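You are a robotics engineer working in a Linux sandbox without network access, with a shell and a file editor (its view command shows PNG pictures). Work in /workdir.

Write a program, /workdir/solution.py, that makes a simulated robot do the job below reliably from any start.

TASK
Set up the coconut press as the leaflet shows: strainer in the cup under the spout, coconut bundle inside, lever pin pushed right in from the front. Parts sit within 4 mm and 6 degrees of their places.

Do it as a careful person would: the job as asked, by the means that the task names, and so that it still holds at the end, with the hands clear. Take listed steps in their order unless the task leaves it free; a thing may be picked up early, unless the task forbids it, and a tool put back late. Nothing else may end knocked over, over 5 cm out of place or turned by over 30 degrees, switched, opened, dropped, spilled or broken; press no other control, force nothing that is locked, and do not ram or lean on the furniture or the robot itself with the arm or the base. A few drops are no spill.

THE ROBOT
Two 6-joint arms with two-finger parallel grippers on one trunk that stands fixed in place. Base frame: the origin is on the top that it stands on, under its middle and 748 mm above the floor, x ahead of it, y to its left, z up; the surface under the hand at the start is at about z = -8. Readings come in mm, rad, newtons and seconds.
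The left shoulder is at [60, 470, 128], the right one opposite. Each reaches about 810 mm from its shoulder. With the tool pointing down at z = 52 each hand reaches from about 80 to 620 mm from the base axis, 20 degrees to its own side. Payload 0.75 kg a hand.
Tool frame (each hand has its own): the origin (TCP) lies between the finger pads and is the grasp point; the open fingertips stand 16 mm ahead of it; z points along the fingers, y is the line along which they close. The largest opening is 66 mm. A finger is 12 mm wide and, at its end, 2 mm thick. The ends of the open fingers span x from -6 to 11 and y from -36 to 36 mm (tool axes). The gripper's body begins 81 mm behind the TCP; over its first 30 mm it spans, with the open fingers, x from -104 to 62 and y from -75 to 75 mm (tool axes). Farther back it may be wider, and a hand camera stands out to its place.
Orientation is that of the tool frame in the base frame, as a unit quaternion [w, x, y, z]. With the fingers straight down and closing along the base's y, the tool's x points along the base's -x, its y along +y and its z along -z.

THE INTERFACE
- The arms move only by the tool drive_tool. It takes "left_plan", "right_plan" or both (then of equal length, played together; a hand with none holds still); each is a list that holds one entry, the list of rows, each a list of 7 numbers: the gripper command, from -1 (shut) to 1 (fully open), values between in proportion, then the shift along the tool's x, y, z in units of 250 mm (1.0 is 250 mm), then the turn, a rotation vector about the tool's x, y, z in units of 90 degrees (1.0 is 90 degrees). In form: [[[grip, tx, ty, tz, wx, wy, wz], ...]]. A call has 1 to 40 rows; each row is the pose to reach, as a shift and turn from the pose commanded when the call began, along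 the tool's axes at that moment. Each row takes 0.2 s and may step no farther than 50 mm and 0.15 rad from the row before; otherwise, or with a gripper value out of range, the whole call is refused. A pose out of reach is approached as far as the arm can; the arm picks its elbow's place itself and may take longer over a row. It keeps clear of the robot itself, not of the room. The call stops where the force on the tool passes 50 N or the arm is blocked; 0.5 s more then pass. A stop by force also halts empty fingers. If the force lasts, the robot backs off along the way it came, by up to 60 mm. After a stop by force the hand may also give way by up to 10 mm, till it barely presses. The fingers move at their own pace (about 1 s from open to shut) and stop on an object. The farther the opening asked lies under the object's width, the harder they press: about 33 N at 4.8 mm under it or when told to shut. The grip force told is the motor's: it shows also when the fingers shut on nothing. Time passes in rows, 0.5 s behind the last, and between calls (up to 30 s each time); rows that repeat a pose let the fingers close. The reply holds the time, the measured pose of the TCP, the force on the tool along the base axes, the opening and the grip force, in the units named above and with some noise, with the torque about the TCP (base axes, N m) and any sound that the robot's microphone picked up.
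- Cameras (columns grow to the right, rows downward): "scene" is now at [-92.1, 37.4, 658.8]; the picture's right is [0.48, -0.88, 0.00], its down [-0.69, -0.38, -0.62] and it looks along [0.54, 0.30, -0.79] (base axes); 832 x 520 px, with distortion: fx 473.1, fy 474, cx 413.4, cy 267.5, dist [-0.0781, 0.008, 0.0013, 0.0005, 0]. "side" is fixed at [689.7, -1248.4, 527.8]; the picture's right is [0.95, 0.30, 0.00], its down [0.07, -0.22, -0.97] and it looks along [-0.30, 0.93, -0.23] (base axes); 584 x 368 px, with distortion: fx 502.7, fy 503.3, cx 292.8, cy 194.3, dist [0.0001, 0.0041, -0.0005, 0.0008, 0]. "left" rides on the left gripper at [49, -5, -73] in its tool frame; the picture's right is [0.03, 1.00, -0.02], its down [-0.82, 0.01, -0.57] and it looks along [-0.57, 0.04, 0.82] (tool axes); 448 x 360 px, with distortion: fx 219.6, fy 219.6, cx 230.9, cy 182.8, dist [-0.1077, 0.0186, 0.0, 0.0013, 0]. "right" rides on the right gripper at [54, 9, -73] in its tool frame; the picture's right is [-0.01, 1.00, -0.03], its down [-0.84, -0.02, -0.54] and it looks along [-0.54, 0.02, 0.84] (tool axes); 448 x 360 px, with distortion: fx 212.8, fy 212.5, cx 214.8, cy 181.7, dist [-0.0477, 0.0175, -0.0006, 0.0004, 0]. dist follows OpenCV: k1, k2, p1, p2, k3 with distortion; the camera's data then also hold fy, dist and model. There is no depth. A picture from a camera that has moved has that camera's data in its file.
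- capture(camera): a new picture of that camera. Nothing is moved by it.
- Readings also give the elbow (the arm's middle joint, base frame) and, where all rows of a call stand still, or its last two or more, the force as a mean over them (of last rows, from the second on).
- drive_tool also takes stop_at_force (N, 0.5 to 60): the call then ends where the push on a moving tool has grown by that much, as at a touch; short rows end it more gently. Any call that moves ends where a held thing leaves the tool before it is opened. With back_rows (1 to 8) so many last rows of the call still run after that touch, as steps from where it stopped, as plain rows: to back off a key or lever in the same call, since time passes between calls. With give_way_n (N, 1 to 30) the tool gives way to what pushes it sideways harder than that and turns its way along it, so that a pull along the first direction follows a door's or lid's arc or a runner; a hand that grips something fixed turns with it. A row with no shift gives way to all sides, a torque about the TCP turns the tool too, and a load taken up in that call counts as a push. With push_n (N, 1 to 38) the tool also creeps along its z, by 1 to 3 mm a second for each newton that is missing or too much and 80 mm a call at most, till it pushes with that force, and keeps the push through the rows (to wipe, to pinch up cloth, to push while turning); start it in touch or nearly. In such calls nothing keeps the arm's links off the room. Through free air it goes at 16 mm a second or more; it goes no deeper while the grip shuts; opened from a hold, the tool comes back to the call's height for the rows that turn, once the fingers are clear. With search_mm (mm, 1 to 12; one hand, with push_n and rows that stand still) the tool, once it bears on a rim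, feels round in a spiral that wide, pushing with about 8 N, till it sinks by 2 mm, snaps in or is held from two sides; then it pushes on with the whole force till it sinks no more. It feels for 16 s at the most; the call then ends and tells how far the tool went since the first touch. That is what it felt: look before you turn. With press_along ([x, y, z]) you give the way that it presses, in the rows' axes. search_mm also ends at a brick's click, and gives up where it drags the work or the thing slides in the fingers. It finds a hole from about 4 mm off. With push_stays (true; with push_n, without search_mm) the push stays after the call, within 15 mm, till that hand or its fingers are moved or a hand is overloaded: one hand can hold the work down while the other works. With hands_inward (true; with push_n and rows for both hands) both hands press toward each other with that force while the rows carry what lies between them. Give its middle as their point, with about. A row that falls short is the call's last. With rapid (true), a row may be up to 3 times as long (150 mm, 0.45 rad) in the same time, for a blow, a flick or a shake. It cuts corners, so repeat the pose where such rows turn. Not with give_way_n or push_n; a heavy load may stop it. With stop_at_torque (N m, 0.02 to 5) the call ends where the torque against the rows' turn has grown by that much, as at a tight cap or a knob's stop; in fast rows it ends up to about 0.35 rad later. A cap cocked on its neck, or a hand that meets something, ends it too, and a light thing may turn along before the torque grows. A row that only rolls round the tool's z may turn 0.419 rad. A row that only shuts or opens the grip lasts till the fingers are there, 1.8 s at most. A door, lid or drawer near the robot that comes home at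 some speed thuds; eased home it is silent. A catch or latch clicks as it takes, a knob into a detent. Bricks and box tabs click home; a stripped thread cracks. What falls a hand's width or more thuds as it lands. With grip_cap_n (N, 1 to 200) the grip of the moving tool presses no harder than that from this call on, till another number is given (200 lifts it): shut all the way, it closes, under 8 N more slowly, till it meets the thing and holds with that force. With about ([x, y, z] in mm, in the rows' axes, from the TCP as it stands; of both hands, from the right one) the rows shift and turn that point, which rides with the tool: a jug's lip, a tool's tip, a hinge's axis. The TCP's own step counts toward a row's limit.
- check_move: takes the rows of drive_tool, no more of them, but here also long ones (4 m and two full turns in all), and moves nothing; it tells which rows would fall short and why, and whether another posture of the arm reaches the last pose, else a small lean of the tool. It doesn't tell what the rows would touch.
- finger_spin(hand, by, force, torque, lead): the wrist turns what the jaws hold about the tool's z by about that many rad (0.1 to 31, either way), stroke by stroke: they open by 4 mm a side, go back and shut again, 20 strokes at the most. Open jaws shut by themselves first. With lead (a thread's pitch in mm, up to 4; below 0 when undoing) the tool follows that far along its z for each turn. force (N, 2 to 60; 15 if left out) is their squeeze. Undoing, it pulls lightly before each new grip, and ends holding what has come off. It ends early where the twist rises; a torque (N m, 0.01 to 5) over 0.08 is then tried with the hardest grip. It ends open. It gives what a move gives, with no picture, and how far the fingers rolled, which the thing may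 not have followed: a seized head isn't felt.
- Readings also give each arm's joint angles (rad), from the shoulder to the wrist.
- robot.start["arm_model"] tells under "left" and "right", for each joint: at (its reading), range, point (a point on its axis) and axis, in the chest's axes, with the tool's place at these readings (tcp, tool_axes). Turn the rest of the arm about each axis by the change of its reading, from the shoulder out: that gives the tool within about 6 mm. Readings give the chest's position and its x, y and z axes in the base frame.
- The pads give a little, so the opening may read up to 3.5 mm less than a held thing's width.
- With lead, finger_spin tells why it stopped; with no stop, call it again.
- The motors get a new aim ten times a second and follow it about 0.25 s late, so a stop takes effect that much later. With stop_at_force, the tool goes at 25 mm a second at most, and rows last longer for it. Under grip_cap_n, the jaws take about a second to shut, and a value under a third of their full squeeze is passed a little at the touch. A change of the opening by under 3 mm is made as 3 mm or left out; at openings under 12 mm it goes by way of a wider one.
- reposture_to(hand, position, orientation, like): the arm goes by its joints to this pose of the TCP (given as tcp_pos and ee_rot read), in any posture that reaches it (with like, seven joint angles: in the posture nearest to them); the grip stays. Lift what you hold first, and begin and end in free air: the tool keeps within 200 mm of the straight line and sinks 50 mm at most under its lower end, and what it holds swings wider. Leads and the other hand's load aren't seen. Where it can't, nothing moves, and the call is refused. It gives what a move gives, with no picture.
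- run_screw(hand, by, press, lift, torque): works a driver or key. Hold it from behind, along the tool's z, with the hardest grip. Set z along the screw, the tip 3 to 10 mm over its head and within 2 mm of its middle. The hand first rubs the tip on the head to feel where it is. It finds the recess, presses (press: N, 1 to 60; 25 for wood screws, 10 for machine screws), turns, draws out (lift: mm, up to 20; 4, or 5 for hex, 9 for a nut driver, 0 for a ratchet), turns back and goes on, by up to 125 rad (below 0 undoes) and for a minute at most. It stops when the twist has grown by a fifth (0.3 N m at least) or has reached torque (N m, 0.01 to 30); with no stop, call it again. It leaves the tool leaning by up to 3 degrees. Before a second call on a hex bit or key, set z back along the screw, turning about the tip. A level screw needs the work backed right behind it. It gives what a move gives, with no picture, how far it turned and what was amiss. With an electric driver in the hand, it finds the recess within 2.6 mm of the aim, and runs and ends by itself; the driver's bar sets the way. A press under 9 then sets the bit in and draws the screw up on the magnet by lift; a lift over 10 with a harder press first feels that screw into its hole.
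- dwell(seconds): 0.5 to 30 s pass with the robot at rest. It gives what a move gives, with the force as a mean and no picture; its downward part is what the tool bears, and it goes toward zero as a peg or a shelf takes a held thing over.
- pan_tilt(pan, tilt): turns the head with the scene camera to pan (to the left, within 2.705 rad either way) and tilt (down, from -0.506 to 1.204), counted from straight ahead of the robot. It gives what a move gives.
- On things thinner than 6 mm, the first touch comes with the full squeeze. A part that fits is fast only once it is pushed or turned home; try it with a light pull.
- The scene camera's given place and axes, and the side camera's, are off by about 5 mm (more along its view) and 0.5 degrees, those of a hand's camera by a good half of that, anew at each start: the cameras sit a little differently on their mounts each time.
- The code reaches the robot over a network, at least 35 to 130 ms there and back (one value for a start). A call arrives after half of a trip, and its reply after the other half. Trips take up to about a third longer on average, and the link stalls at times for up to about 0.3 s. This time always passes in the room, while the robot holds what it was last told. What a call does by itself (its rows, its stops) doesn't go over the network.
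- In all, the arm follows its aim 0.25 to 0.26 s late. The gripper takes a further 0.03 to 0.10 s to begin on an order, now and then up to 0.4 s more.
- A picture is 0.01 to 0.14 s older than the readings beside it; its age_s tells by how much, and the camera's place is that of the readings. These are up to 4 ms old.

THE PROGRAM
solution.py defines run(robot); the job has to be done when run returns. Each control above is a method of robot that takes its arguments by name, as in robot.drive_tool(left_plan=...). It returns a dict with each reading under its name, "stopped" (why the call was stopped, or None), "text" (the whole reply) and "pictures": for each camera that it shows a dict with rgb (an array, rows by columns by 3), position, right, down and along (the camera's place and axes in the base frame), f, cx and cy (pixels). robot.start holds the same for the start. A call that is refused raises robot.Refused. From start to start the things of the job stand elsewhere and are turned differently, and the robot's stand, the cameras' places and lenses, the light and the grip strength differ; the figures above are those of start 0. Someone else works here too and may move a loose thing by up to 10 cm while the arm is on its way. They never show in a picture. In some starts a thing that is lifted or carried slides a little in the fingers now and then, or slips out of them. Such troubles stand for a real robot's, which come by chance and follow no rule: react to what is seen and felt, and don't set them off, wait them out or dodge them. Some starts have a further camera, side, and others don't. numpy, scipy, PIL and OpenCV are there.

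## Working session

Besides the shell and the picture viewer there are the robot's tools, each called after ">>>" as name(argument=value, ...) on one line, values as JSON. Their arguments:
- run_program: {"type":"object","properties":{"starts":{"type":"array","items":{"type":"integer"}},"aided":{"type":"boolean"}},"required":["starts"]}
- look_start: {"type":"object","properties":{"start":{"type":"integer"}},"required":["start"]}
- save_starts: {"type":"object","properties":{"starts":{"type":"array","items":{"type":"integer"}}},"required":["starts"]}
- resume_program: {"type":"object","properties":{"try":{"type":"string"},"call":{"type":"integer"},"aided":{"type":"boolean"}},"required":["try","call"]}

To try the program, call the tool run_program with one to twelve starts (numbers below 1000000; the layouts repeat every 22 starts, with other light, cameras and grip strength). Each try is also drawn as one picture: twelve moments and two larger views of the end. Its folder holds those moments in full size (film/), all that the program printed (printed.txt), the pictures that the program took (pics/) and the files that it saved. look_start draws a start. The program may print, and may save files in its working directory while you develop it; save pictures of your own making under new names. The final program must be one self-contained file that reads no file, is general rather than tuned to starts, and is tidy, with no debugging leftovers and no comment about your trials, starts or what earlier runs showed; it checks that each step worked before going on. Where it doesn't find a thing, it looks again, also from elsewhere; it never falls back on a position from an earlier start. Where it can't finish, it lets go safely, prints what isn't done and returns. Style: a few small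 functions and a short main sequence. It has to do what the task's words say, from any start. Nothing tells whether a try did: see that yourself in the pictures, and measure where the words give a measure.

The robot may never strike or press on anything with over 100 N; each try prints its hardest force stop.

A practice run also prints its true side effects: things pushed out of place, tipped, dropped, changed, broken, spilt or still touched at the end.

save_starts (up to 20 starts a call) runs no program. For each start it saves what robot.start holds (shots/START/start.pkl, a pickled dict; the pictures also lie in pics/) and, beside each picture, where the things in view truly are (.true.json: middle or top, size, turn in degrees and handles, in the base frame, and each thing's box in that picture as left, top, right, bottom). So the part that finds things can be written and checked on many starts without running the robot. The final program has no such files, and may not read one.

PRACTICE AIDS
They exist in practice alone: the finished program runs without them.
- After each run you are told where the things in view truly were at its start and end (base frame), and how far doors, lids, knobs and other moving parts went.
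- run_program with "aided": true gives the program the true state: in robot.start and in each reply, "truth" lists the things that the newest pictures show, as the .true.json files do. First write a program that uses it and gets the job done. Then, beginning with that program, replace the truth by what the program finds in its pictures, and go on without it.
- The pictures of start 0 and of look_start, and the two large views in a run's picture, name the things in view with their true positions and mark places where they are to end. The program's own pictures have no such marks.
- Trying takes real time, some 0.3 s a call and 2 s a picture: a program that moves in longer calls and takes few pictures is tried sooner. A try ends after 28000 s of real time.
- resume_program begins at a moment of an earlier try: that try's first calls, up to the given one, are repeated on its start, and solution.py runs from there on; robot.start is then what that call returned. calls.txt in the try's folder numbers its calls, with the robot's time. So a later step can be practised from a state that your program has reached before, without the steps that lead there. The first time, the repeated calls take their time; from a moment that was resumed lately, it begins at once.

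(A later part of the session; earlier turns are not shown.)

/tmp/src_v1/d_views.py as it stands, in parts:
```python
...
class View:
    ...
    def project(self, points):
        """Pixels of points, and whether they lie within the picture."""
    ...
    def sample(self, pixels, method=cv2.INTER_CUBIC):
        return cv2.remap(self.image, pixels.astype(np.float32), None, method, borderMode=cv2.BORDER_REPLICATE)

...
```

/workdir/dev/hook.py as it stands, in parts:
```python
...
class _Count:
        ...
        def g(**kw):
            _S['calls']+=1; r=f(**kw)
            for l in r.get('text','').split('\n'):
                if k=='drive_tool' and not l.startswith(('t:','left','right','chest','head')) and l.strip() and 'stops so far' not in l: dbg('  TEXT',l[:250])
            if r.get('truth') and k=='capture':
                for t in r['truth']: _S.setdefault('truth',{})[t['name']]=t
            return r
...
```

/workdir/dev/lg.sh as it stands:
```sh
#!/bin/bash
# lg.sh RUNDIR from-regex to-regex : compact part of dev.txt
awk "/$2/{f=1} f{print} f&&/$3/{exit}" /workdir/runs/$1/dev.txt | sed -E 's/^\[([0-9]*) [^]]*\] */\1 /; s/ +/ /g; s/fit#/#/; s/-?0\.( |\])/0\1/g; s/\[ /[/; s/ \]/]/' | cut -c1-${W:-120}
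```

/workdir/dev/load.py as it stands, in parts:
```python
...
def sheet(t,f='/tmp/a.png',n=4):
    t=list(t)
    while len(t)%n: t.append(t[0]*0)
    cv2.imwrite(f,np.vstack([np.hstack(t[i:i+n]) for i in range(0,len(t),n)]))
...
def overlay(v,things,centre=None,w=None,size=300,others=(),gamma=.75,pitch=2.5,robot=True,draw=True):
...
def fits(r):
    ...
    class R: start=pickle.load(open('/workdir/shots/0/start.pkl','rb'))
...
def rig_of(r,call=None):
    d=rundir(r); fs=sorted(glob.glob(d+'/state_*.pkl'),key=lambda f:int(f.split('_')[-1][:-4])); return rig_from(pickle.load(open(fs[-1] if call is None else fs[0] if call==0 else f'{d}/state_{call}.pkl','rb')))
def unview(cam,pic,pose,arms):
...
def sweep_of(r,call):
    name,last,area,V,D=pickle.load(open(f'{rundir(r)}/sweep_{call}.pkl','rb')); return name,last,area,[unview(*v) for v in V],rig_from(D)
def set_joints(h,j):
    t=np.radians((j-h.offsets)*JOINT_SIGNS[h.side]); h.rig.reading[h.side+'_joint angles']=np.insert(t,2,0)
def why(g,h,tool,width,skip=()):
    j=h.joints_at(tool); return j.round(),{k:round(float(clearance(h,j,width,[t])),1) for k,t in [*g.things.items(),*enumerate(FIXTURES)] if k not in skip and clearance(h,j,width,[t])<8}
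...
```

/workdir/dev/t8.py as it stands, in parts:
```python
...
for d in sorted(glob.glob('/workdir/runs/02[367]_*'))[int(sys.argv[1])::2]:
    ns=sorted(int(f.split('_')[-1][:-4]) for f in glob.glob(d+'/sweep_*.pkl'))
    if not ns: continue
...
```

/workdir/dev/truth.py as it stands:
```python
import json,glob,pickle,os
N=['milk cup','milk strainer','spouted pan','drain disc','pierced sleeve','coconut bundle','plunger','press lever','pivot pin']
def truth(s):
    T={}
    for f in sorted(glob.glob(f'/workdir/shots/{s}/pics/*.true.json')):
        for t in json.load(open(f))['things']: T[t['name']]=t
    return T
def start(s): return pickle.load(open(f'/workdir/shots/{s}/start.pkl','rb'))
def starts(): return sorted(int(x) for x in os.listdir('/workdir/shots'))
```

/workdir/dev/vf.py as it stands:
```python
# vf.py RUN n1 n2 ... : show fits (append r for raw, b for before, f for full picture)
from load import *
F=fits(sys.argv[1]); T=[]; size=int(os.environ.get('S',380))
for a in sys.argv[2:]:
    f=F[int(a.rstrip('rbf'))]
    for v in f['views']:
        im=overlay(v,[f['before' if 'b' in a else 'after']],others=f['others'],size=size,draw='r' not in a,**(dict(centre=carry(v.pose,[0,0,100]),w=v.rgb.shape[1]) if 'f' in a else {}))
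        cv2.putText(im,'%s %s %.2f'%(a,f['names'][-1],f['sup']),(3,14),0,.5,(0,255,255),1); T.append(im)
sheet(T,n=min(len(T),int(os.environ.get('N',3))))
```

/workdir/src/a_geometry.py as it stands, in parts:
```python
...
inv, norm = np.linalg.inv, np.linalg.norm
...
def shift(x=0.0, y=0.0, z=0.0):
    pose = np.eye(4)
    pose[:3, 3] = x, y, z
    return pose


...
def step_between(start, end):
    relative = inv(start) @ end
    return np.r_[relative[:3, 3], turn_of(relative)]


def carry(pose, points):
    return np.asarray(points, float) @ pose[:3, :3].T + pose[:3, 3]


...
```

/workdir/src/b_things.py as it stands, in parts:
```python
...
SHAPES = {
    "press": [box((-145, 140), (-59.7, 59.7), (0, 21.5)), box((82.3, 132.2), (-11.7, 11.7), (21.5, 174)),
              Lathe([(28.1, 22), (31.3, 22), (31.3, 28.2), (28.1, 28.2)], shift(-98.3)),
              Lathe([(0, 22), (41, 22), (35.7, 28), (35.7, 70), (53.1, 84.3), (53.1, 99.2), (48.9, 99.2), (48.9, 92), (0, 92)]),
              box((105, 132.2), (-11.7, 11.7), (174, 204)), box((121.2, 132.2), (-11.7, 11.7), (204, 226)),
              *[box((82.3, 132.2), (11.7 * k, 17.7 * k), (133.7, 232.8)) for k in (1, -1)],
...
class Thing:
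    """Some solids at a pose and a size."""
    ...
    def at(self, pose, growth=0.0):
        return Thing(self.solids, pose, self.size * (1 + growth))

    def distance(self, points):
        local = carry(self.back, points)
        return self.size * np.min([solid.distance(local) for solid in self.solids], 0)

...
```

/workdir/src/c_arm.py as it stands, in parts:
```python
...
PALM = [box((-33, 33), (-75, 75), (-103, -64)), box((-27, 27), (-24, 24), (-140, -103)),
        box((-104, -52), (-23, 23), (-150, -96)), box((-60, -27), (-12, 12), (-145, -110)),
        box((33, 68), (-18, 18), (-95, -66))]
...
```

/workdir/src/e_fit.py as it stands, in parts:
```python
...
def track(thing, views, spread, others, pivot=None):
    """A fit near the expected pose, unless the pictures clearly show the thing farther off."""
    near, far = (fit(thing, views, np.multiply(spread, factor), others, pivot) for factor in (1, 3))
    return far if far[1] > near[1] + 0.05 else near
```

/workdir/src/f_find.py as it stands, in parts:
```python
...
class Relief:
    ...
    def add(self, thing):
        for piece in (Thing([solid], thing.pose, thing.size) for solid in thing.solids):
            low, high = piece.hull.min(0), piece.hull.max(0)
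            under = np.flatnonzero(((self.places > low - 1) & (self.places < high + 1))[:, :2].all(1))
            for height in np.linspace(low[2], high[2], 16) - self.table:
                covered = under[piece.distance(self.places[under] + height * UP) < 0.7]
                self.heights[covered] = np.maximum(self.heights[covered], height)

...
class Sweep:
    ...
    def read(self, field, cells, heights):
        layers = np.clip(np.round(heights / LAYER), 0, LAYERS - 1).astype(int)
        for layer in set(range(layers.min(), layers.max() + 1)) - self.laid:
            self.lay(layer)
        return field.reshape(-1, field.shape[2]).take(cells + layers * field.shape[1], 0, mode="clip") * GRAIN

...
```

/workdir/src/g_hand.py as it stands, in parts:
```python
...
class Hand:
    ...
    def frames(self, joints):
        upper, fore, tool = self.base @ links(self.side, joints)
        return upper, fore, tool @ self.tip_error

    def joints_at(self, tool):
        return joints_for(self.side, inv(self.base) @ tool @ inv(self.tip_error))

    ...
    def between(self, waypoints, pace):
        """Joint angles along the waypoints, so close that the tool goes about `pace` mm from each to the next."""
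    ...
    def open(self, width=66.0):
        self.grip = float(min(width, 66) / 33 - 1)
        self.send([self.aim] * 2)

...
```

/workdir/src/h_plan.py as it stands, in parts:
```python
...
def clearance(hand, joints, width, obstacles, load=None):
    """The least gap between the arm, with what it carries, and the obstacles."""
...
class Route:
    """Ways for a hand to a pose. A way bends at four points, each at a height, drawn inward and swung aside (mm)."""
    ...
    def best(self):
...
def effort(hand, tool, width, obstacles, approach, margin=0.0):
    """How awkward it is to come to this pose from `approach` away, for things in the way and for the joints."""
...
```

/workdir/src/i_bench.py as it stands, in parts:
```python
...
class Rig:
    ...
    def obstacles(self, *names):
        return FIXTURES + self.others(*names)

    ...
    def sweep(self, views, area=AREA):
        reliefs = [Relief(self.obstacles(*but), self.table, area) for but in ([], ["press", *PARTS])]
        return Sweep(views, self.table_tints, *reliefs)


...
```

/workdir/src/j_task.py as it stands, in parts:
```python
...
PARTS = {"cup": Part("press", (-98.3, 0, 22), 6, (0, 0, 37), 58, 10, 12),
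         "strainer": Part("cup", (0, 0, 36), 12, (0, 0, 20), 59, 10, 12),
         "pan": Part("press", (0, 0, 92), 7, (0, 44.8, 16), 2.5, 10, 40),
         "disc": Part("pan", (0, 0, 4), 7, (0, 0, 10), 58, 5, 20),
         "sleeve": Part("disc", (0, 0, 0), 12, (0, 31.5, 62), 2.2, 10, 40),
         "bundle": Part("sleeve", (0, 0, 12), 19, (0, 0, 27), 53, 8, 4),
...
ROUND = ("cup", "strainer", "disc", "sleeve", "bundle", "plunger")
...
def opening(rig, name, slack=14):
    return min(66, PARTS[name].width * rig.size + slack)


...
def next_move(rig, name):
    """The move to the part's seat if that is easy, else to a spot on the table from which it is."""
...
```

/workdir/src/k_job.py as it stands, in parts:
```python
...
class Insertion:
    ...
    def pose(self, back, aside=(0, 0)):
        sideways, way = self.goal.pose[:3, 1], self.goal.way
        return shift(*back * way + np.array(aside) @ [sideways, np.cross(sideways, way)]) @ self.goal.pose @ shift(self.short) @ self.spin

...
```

```bash
cd /workdir/dev; cat > t9.py <<'E'
# t9.py RUN part : refit one member of each 'whole' fit
from load import *
F=fits(sys.argv[1]); name=sys.argv[2]
for n,f in F.items():
    if len(f['names'])>1 and name in f['names'] and len(f['spread'])==6:
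        W=f['after']; L=dict(zip(f['names'],W.solids)); t=L.pop(name)
        r,s=track(t,f['views'],(1,1,0.3,0,0,2*(name not in ROUND)),[*L.values(),*f['others']])
        print(n,f['names'][-1],'%.2f'%s,step_between(L['press'].pose,r.pose)[[0,1,5]].round(1))
E
python t9.py 031_start142 pan; grep -n "TAKE" ../runs/031_start142/dev.txt | cut -c1-50; grep -E "fit#(6[0-9]|7[0-9]) whole" ../runs/031_start142/dev.txt | cut -c1-30 | tr '\n' ' '
```

```text
44 pan 0.47 [-0.2  0.4 -7. ]
47 pan 0.52 [-0.2  0.4 -0.5]
65 disc 0.36 [ 0.8  0.6 -1.8]
68 disc 0.40 [ 0.7  0.5 -2.5]
71 disc 0.53 [ 0.8  0.6 -4.8]
78 sleeve 0.69 [ 0.9  0.5 -6.6]
81 sleeve 0.72 [ 0.8  0.6 -6.3]
84 disc 0.72 [ 0.8  0.5 -6.3]
89 disc 0.64 [ 0.8  0.6 -6.5]
96 bundle 0.65 [ 0.7  0.8 -6.3]
99 bundle 0.68 [ 0.7  0.8 -6.3]
102 bundle 0.67 [ 0.7  0.7 -6.5]
106 plunger 0.65 [ 0.8  0.6 -4.1]
115 plunger 0.70 [ 0.8  0.6 -2.4]
121 lever 0.46 [ 0.2  1.2 -7.2]
124 lever 0.51 [ 1.   0.5 -7.2]
128 lever 0.62 [-0.   0.9 -7.2]
14:[35 38s] TAKE cup left effort 1.3 seat tilt 0 [
36:[69 43s] TAKE strainer left effort 3.9 seat til
58:[103 49s] TAKE pan left effort 3.3 seat tilt 0 
80:[142 55s] TAKE disc left effort 20.2 seat tilt 
103:[181 67s] TAKE sleeve right effort 5.6 [200. -
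118:[227 70s] TAKE sleeve left effort 1.4 seat til
140:[277 76s] TAKE bundle left effort 7.2 seat til
181:[335 87s] TAKE plunger left effort 1.5 seat ti
204:[380 92s] TAKE lever left effort 2.5 seat tilt
227:[433 96s] TAKE pin right effort 3.1 seat tilt 
[251 74s]   fit#65 whole 0.59  [251 74s]   fit#66 whole 0.86  [253 74s]   fit#68 whole 0.62  [253 74s]   fit#69 whole 0.83  [277 75s]   fit#71 whole 0.52  [297 84s]   fit#78 whole 0.57  [297 84s]   fit#79 whole 0.78  
```

```bash
cd /workdir/dev; S=420 python vf.py 031_start142 39 47 51 65 71 78
```

```text
(no output)
```

View /tmp/a.png

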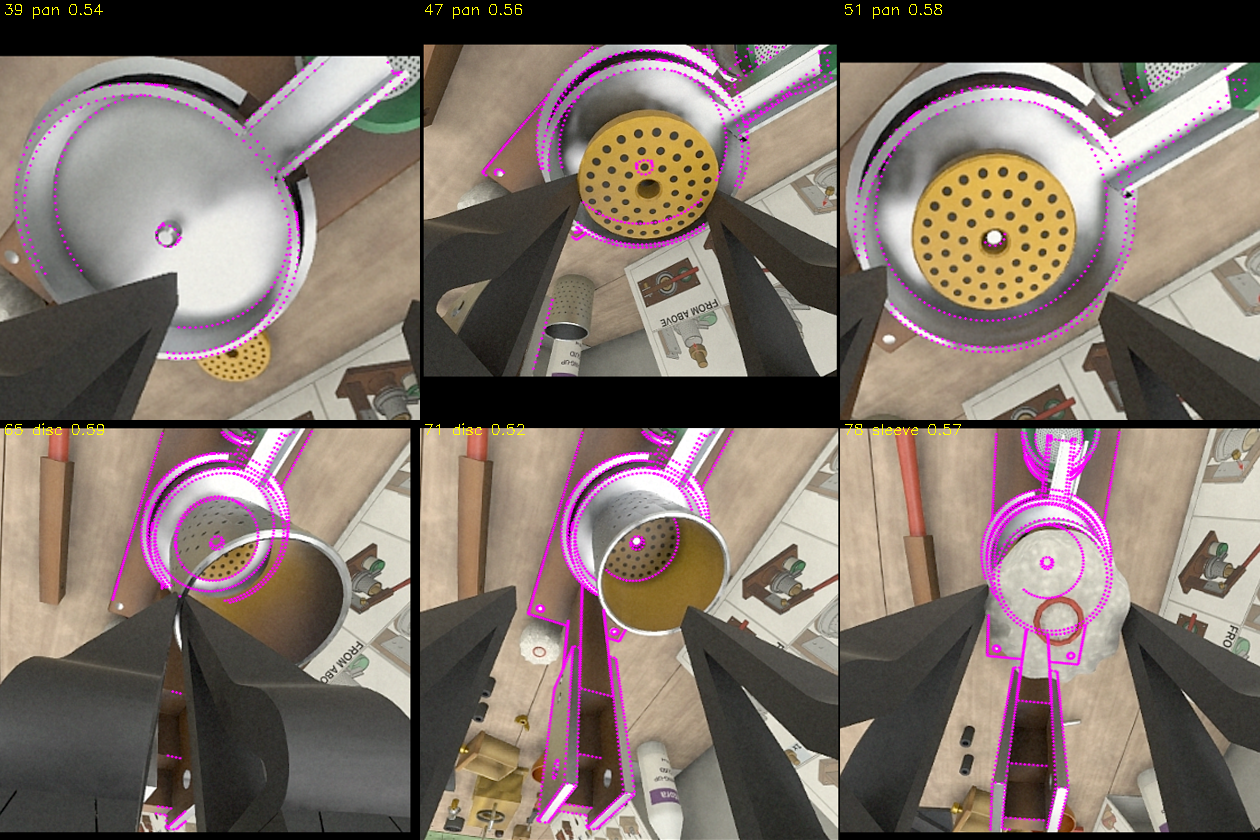

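```bash
cd /workdir/dev; cat > t10.py <<'E'
# t10.py RUN,call,name ... : plan and tell what is tight
from load import *
for a in sys.argv[1:]:
    r,c,name=a.split(','); g=rig_of(r,int(c)); m=next_move(g,name); t=g.things[name].pose@m.twist@m.grip; d=m.goal.pose@m.spin@m.grip
    w=opening(g,name)
    print(a,m.hand.side,'%.1f'%m.effort,m.goal.on_press or m.goal.pose[:2,3],'pick %.1f'%effort(m.hand,t,w,g.obstacles(name),-50*t[:3,2]),why(g,m.hand,t,w,[name]),why(g,m.hand,t@shift(z=-25),w,[name])[1],why(g,m.hand,t@shift(z=-50),66,[name])[1],'deliver',why(g,m.hand,d,opening(g,name,2),[name]))
E
python t10.py 031_start142,142,disc 031_start143,255,plunger 031_start139,214,disc; dev=1; cd ..; dev/lg.sh 031_start142 '^.142.*TAKE' '^.181.*TAKE'; grep -h "TAKE" runs/02[3-7]*/dev.txt runs/03*/dev.txt | awk '$7>8{print $4,$5,$7,$8}' | sort | tr '\n' ';'
```

```text
031_start142,142,disc left 20.2 True pick 16.4 (array([-43.,  51.,  51.,  -8.,  87., 138.]), {'press': -0.4}) {'press': 4.8} {} deliver (array([-47.,   5., 107.,  -0.,  56.,   2.]), {'pan': 2.8})
031_start143,255,plunger left 4.9 True pick 1.1 (array([ 14.,  30.,  87., -25.,  71., -66.]), {}) {} {} deliver (array([-41.,  15.,  83., -21.,  93., -60.]), {})
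031_start139,214,disc left 3.5 True pick 1.0 (array([-34.,   7., 126.,  -0.,  47.,  71.]), {}) {} {} deliver (array([-51.,  26.,  76.,   0.,  78.,  -0.]), {'press': 5.9, 'pan': 4.0})
142 TAKE disc left effort 20.2 seat tilt 12 [-43. 51. 51. -8. 87. 138.]
146 #40 disc 0.75 [0.6 -1.6 0.2 0 0 0]
150 settle 2 [0 -0.5 0.9]
151 #41 disc 0.75 [-0.3 -0.2 0.1 0 0 0]
156 creep 0.0 -3,12,4 -11,-7,12 -1,-6,8 0,0,-10 6,3,-1 F [4. -4. -2.]
157 shut 60.5 16.1
159 #42 disc 0.64 [-0.3 -0.4 -0.4 -0.1 -0.8 -0.1]
162 #43 disc 0.71 [-5.5 0.2 2. -4.1 -8.9 0.1]
162 #44 whole 0.55 [0.2 0.2 1.2 0 0 0]
162 #45 whole 0.00 [0 0 0 0 0 0]
163 settle 1 [-0.6 0.9 -1.]
164 #46 disc 0.78 [0 0 0.2 -0.1 0 0]
164 #47 whole 0.56 [0 0.5 -0.2 0 0 0]
164 #48 whole 0.00 [0 0 0 0 0 0]
166 settle 2 [0.2 0 -1.7]
173 creep 1.5 1,-0,9 5,-5,10 1,-2,10 -6,-4,10 7,-8,15 7,-8,15 7,-8,15 F [4. -5. 5.]
174 #49 disc 0.74 [0 0 0 0.2 0.1 -0.1]
178 creep 0.4 7,1,-7 7,13,-6 -9,-3,-5 F [1. -1. -4.]
181 #50 whole 0.51 [0 -0.4 -0.1 0 0 0.2]
181 #51 pan 0.58 [1. 0.3 0.2 0 0 -0.2]
181 #52 disc 0.82 [-0.2 -0.9 -0.3 -0.9 0.1 0]
181 #53 disc 0.74 [0.2 0.1 0 0 0 0]
181 disc off [0.4 0 0 0 0 0]
181 TAKE sleeve right effort 5.6 [200 -60] tilt 0 [39. 40 61. 0 79. 39.]
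bundle left 11.7 seat;bundle left 11.8 seat;bundle left 14.3 seat;bundle right 12.2 [260.;disc left 20.2 seat;disc left 22.4 seat;disc right 17.6 [180.;lever left 12.9 [220.;lever left 12.9 seat;lever left 13.2 [220.;lever left 14.7 [220.;lever left 15.6 [220.;lever left 16.1 [220.;lever left 18.3 seat;lever left 18.5 [220.;lever left 18.5 [220.;lever left 21.6 [200.;lever left 8.7 seat;pin right 8.4 seat;pin right 9.5 [200.;plunger left 30.9 seat;plunger right 43.4 [200.;sleeve right 11.6 [220.;sleeve right 29.1 [220.;sleeve right 34.8 [220.;sleeve right 35.1 [220.;strainer left 11.4 seat;strainer left 12.1 [200.;strainer left 12.3 [200.;strainer left 13.0 [160.;strainer left 8.1 seat;strainer left 9.5 seat;
```

```bash
cd /workdir/dev; cat > /tmp/x.py <<'E'
from load import *
name,last,area,V,g=sweep_of('031_start143',303)
print(g.things['leaflet'].hull.round(), g.things.keys())
g0=rig_of('031_start143',255); m=next_move(g0,'plunger'); t=g0.things['plunger'].pose@m.twist@m.grip@shift(z=-33)
T=[overlay(v,[g.things['leaflet'],Thing(PALM,t)],centre=carry(v.pose,[0,0,100]),w=v.rgb.shape[1],size=420) for v in V]
F=fits('031_start143')[81]; v=F['views'][0]; T.append(overlay(v,[g.things['leaflet']],centre=carry(v.pose,[0,0,100]),w=v.rgb.shape[1],size=420))
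sheet(T,n=3)
E
PYTHONPATH=. python /tmp/x.py; ls ../runs/031_start143/film; sed -n '259p;274p' ../runs/031_start143/calls.txt
```

```text
00_0s.png
01_30s.png
02_61s.png
03_104s.png
04_141s.png
05_180s.png
06_239s.png
07_301s.png
08_376s.png
09_445s.png
10_558s.png
11_630s.png
259 389.0 s capture
274 404.1 s drive_toolTraceback (most recent call last):
  File "/tmp/x.py", line 1, in <module>
    from load import *
  File "/workdir/dev/load.py", line 4, in <module>
    for _f in sorted(glob.glob('/workdir/src/*.py')): exec(compile(open(_f).read(),_f,'exec'))
                                                      ~~~~^^^^^^^^^^^^^^^^^^^^^^^^^^^^^^^^^^^^
  File "/workdir/src/a_geometry.py", line 5, in <module>
    import cv2
ModuleNotFoundError: No module named 'cv2'
```

View /tmp/a.png

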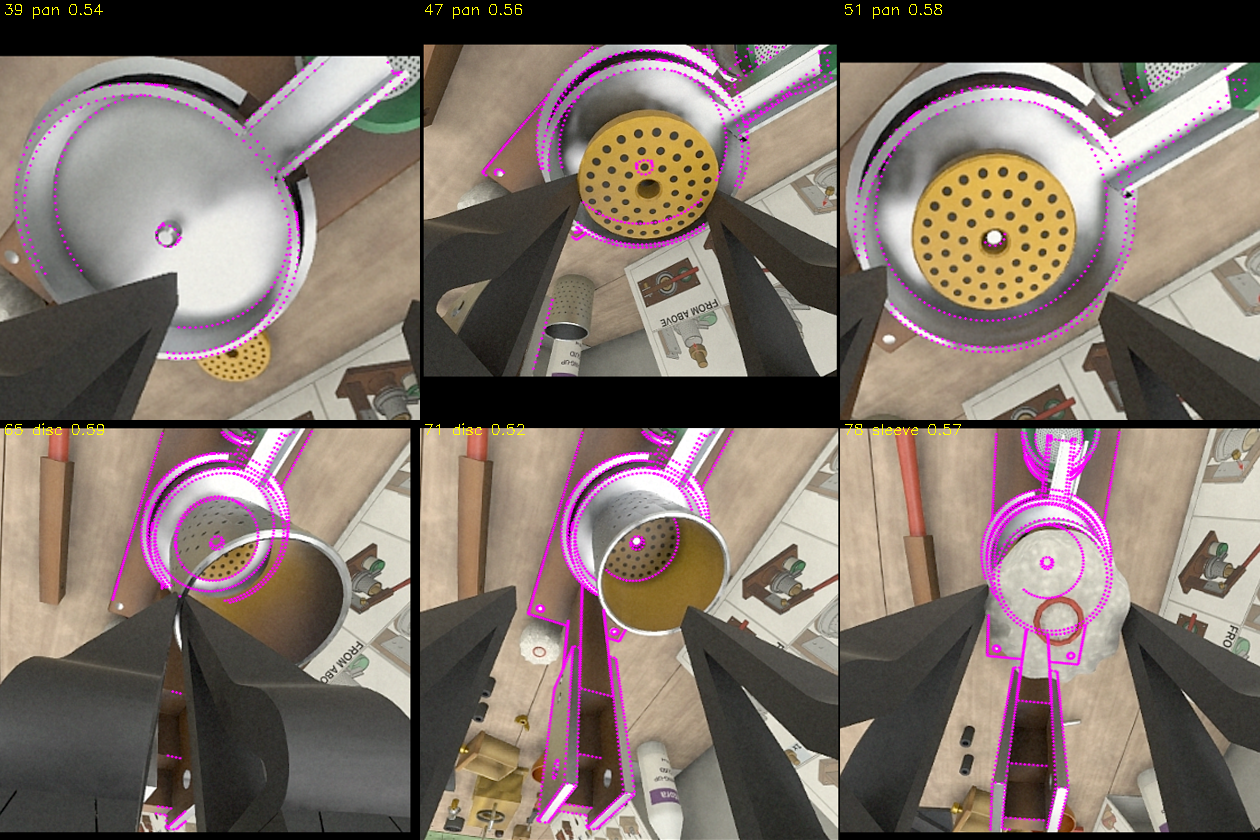

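```bash
cd /workdir/dev; cp /tmp/x.py tmpx.py; python tmpx.py; git -C /workdir status >/dev/null 2>&1; grep -c hanging ../src/k_job.py
```

```text
[[481. -16.  -9.]
 [441. 441.  -9.]
 [646.  -2. 276.]
 [606. 455. 276.]
 [695.   2.  -9.]
 [656. 460.  -9.]] dict_keys(['press', 'leaflet', 'lever', 'pin', 'bottle', 'cup', 'strainer', 'pan', 'disc', 'sleeve', 'bundle'])
2
```

View /tmp/a.png

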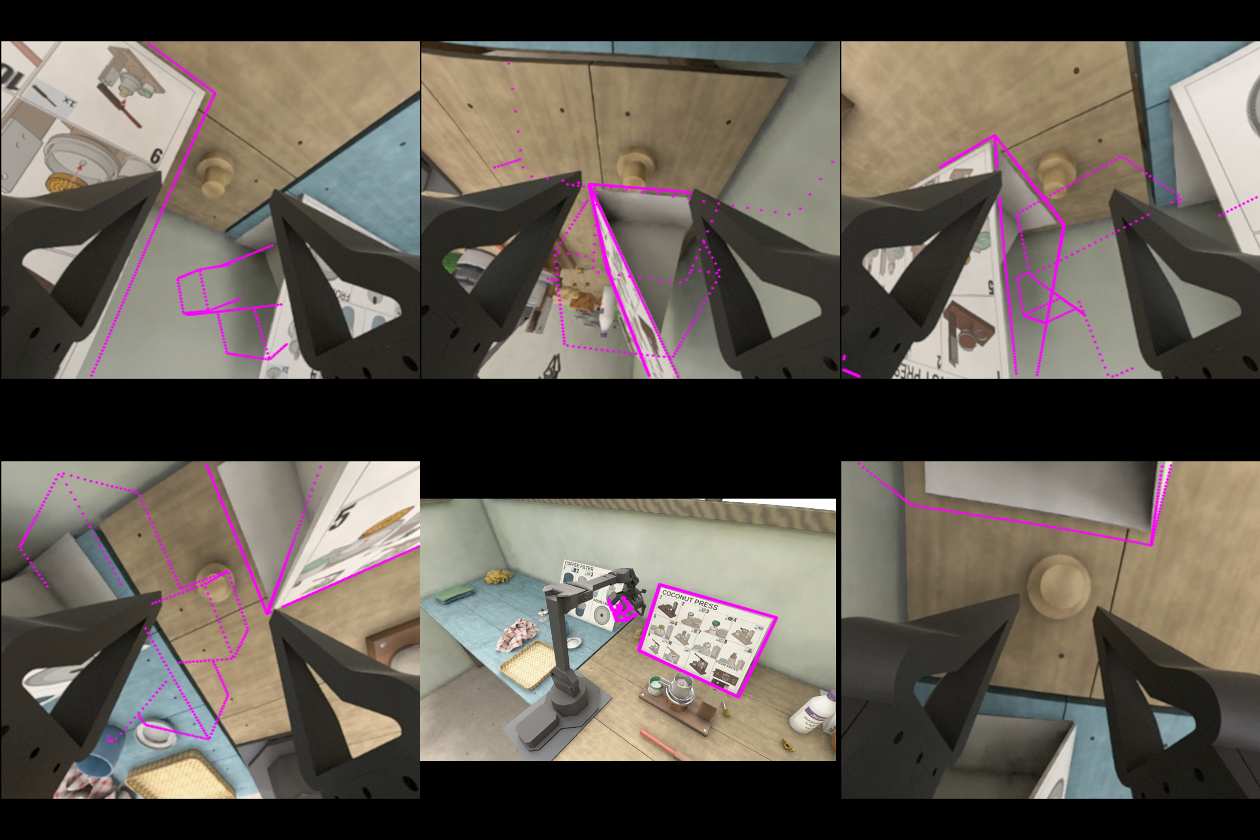

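```bash
cd /workdir/dev; ls ../shots | tr '\n' ' '; cat > tmpx.py <<'E'
from load import *
import json,collections
A=collections.defaultdict(dict)
for s in os.listdir('/workdir/shots'):
    for f in glob.glob(f'/workdir/shots/{s}/pics/*.true.json'):
        J=json.load(open(f)); J=J if isinstance(J,list) else J.get('things',J)
        for t in J:
            c=t.get('centre') or t.get('top'); k=t['name']+(' %d'%round(c[1]/700-0.2) if 'leaflet' in t['name'] else '')
            A[k][(s,tuple(c))]=[*c,*t['size'],t.get('yaw',0)]
for k,v in sorted(A.items()):
    v=np.array(list(v.values())); print('%-18s'%k,len(v),*['%d..%d'%(a,b) for a,b in zip(v.min(0),v.max(0))])
E
python tmpx.py
```

```text
0 1 10 11 12 13 14 15 16 17 18 19 2 20 21 22 23 24 25 26 27 28 29 3 30 31 32 33 34 35 36 37 38 4 44 6 7 8 9 clamp plate        39 364..538 -575..-472 7..16 168..195 54..62 7..9 -115..-74
coconut bundle     39 122..355 -158..37 10..20 49..57 49..57 37..42 -125..113
copper hopper      37 376..486 -425..-245 19..28 83..97 83..97 54..62 -150..-48
drain disc         39 65..518 66..583 -4..6 54..62 54..62 11..13 -180..176
drip plate         6 301..410 670..709 1..4 82..94 82..94 15..17 -107..-51
milk cup           39 89..323 243..388 14..24 54..62 54..62 44..51 -152..176
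milk strainer      39 51..337 291..520 2..11 53..61 53..61 22..25 -154..166
picture leaflet -1 19 546..604 -614..-523 120..137 391..438 179..201 247..277 -96..-91
picture leaflet 0  8 564..613 182..225 123..132 412..440 189..202 260..278 -95..-83
pierced sleeve     39 39..628 -143..524 26..38 61..70 59..68 69..80 -161..173
pivot pin          39 308..490 -145..39 0..9 20..23 18..20 65..74 -128..-58
plate rest         39 364..538 -575..-472 -3..6 93..108 61..71 11..13 -115..-74
plunger            39 83..601 -119..515 17..28 54..62 54..62 51..59 -175..113
powder drawer      39 177..318 -409..-283 13..22 85..99 107..121 43..49 -133..-36
press lever        39 126..279 71..211 4..14 263..302 20..23 26..30 -100..-77
spacer             34 169..321 -330..-201 6..15 17..19 16..18 26..30 -143..-41
spouted pan        39 23..462 205..506 1..10 124..142 85..98 20..23 -156..113
washing-up liquid  15 142..668 -302..665 92..100 60..60 60..60 202..202 -169..175
wing nut           37 237..420 -304..-194 1..11 35..41 16..18 20..23 -151..-37
```

```bash
cd /workdir/dev; cat > tmpx.py <<'E'
from load import *
T=[]; seen=set()
for d in sorted(glob.glob('/workdir/runs/0[23][1367]_*')):
    s=int(d.split('start')[-1])
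    if s<100 or s%22 in seen or not glob.glob(d+'/state_*'): continue
    seen.add(s%22); g=rig_of(d.split('/')[-1],0); P=g.calibration.points
    im=np.full((170,320,3),255,np.uint8); px=lambda p:(int(180-p[1]/6),int(160-p[0]/6))
    for y in (600,0,-300): cv2.line(im,px((0,y)),px((900,y)),(200,200,200))
    for x in (0,450,700): cv2.line(im,px((x,-900)),px((x,1100)),(200,200,200))
    for p in P: cv2.circle(im,px(p),1,(0,0,255) if p[2]>100 else (0,140,255) if p[2]>10 else (255,180,180),-1)
    cv2.putText(im,str(s%22),(3,14),0,.5,(0,0,0),1); T.append(im)
sheet(T,n=4)
E
python tmpx.py
```

```text
(no output)
```

View /tmp/a.png

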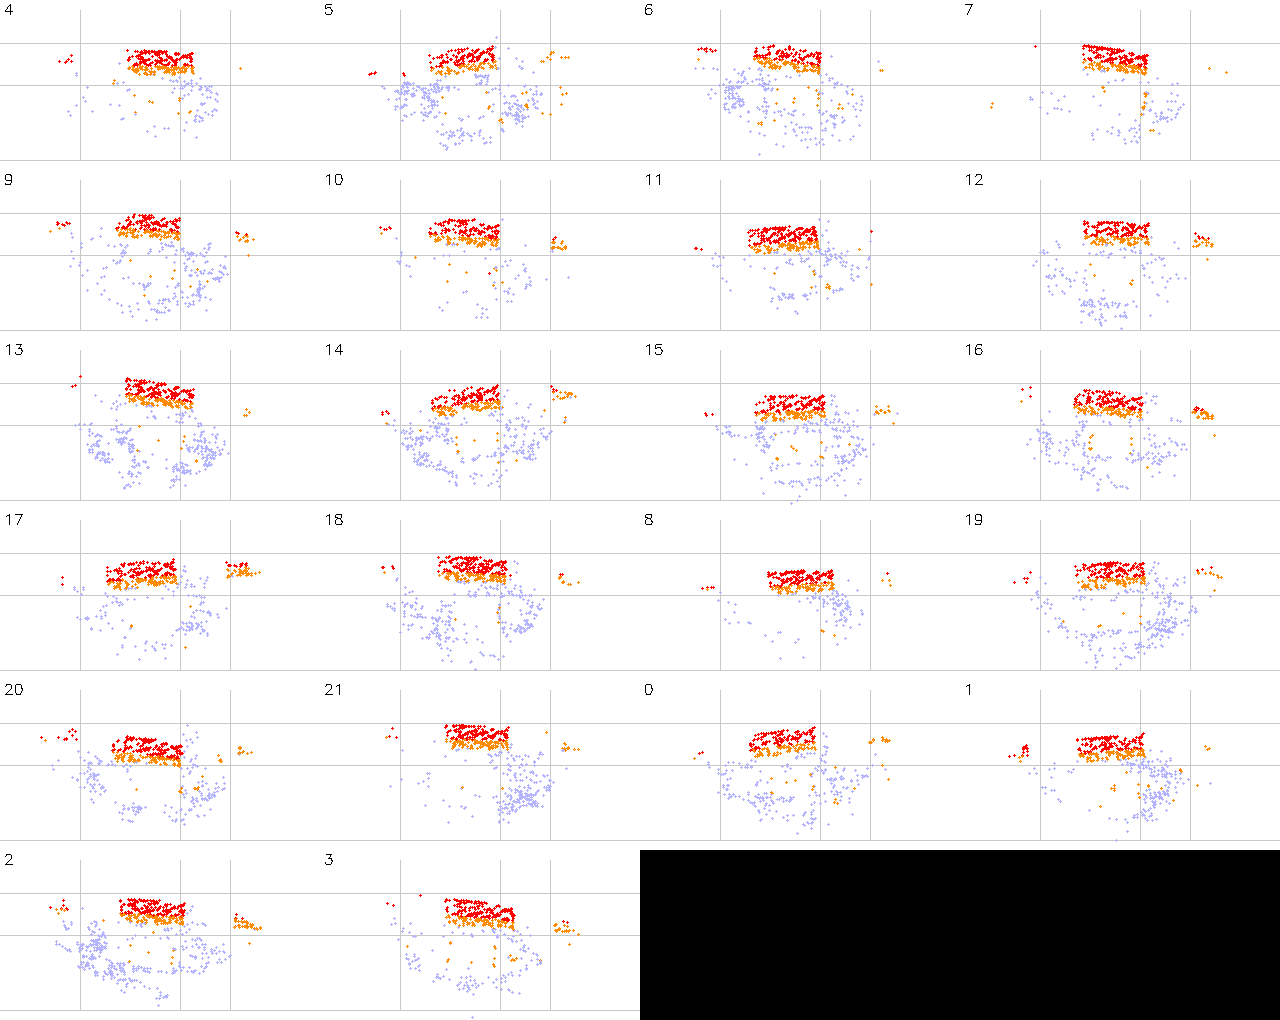

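```bash
cd /workdir/dev; cat > tmpx.py <<'E'
from load import *
T=[]; seen=set(); L=[]
for d in sorted(glob.glob('/workdir/runs/0[23][1367]_*')):
    s=int(d.split('start')[-1]); ns=sorted(int(f.split('_')[-1][:-4]) for f in glob.glob(d+'/sweep_*.pkl'))
    if s<100 or s%22 in seen or not glob.glob(d+'/state_*'): continue
    seen.add(s%22); r=d.split('/')[-1]; g=rig_of(r,0); V=sweep_of(r,ns[0])[3]; L.append((s%22,r,ns[0])); v=V[-2]; k=3.2
    X,Y=np.meshgrid(840-k*np.arange(150),900-k*np.arange(420),indexing='ij'); uv,ok=v.project(np.dstack([X,Y,0*X+g.table]))
    im=(v.sample(uv)[:,:,::-1].clip(0,255)*ok[...,None]).astype(np.uint8).copy(); px=lambda p:(int((900-p[1])/k),int((840-p[0])/k))
    for y in (600,-270): cv2.line(im,px((0,y)),px((900,y)),(0,255,255))
    h=g.things['leaflet'].hull
    for a,b in ((0,1),(2,3),(4,5)): cv2.line(im,px(h[a]+2*(h[a]-h[b])),px(h[b]+2*(h[b]-h[a])),(255,0,255))
    cv2.putText(im,str(s%22),(3,14),0,.5,(0,0,255),2); T.append(im)
sheet(T,n=3); open('layouts.py','w').write('LAYOUTS=%r\n'%sorted(L))
E
python tmpx.py
```

```text
(no output)
```

View /tmp/a.png

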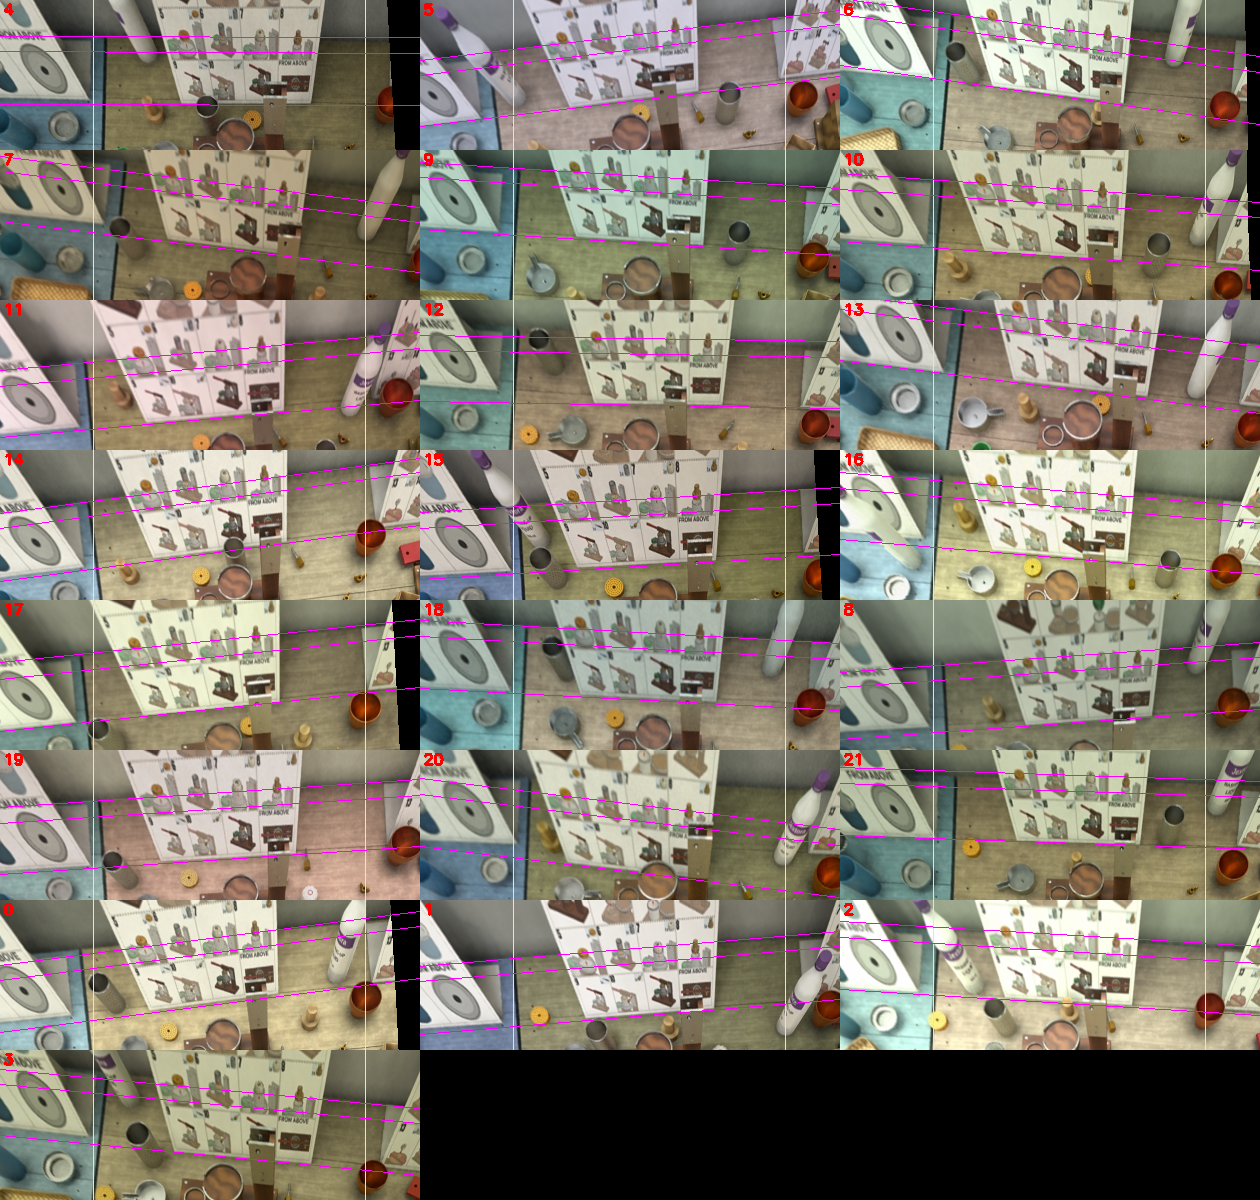

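```bash
cd /workdir/dev; cat > tmpx.py <<'E'
from load import *
from layouts import LAYOUTS
T=[]
for l,r,n in LAYOUTS[:21]:
    g=rig_of(r,0); V=sweep_of(r,n)[3]; sw=g.sweep(V); R=sw.relief
    f=sw.read(sw.tints,R.cells,np.array(10))[:,3].reshape(R.counts)
    known=cv2.dilate((R.heights>0).reshape(R.counts).astype(np.uint8),np.ones((15,15)))>0
    im=np.dstack([255-f*120]*3).clip(0,255).astype(np.uint8); im[f>1.0]=(0,0,255); im[known]=im[known]*0.5+np.array([100,60,0])
    im=cv2.resize(im[::-1,::-1],None,fx=.49,fy=.49,interpolation=cv2.INTER_AREA); cv2.putText(im,str(l),(3,14),0,.5,(0,0,0),2); T.append(im)
sheet(T,n=5)
E
python tmpx.py
```

```text
(no output)
```

View /tmp/a.png

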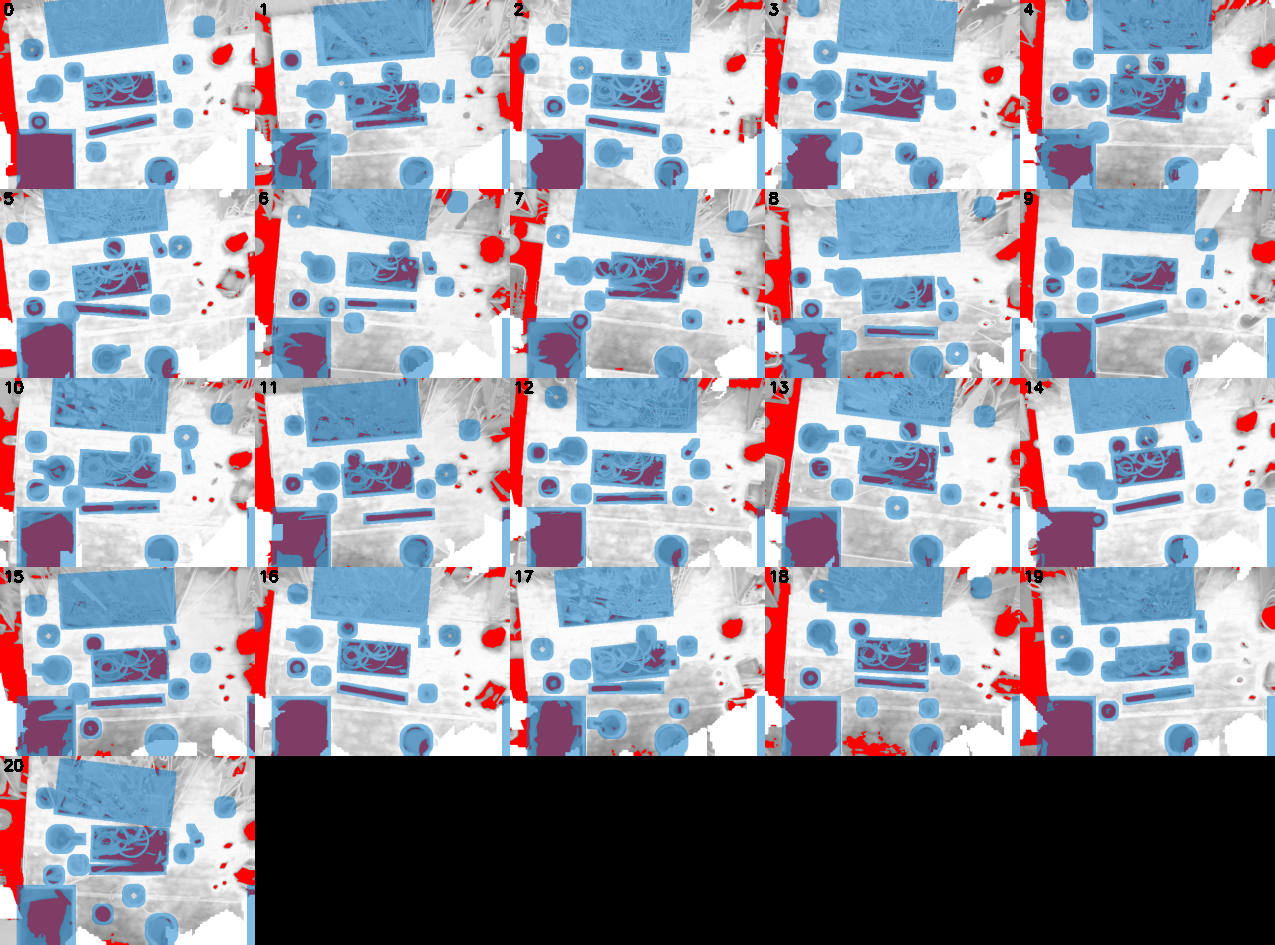

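```bash
cd /workdir/dev; cat > t11.py <<'E'
# t11.py RUN,call,name : replay the routes to the grasp and to the goal; least gaps
from load import *
for a in sys.argv[1:]:
    r,c,name=a.split(','); g=rig_of(r,int(c)); m=next_move(g,name); h=m.hand; t=g.things[name].pose@m.twist@m.grip; d=shift(*(m.goal.depth+25)*m.goal.way)@m.goal.pose@m.spin@m.grip
    def show(tool):
        t0=time.time(); W=Route(h,tool).best(); S=h.between([h.joints,*W],8)
        arm={k:round(min(np.min(clearance(h,j,h.width,[o])) for j in S)) for k,o in g.things.items()}
        load={k:round(min(o.distance(carry(h.frames(j)[2],h.load.wires)).min() for j in S)) for k,o in g.things.items()} if h.load else {}
        print(a,'%.1fs'%(time.time()-t0),'arm',{k:v for k,v in arm.items() if v<21},'load',{k:v for k,v in load.items() if v<21},[h.frames(j)[2][:3,3].round().astype(int).tolist() for j in W])
    set_joints(h,h.aimed_joints); g.reading[h.side+'_gripper_width']=66; show(t@shift(z=-50))
    th=g.things.pop(name); h.holds,h.load=name,th.at(inv(m.grip)); g.reading[h.side+'_gripper_width']=PARTS[name].width*g.size
    set_joints(h,h.joints_at(shift(z=45)@t)); show(d); show(d)
E
python t11.py 031_start142,142,disc; python - <<'E'
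from load import *
F=fits('031_start142')
for n in (40,41,42,43):
    f=F[n]; O=f['others']; pan=[o for o in O if o.solids is SHAPES['pan']][0]; pr=[o for o in O if o.solids is SHAPES['press']][0]
    r,s=track(pan,f['views'],(1,1,0.3,0,0,2),[o for o in O if o is not pan]); print(n,s,step_between(pr.pose,r.pose)[[0,1,5]],f['views'][0].tools['left'][:3,3])
E
```

```text
031_start142,142,disc 2.9s arm {'press': 9} load {} [[398, 185, 314], [383, 131, 234], [378, 152, 296], [437, 207, 267], [444, 84, 60]]
031_start142,142,disc 5.6s arm {'press': -8, 'pan': 10} load {'press': 6, 'pan': 1} [[388, 124, 140], [388, 125, 158], [345, 147, 165], [333, 148, 151], [336, 168, 144]]
031_start142,142,disc 4.9s arm {'press': -8, 'pan': 8} load {'press': 3, 'pan': -1} [[379, 138, 146], [362, 136, 157], [361, 146, 154], [336, 168, 154], [336, 168, 144]]
40 0.73842156 [ 0.9  -0.4   0.03] [444.58  82.38  60.59]
41 0.0 [-0.2   0.37 -0.06] [439.69  81.72  36.4 ]
42 0.7480493 [ 1.06 -0.49 -0.02] [436.32  82.44  58.76]
43 0.46876648 [-0.    0.6  -6.93] [335.53 168.88 138.47]
```

```bash
cd /workdir/dev; S=420 python vf.py 031_start139 55f 57 58f 61 62 65;  W=400 ./lg.sh 031_start139 '^.243.*settle' '^.259.*NOTE'
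```

```text
243 settle 8 [-0.1 0.2 4.1]
258 creep -1.0 2,-1,30 -13,-5,1 -8,-10,26 -5,-14,39 -1,-19,31 -1,-20,34 -2,-18,38 -2,-18,26 -1,-19,37 6,-19,25 3,-9,11 3,-9,11 3,-9,11 -7,-12,11 -16,-1,-10 F [-2. 1. 13.]
259 #58 disc 0.77 [0.1 -0.1 8.4 1.6 -5.9 -0.1]
259 NOTE peck disc
```

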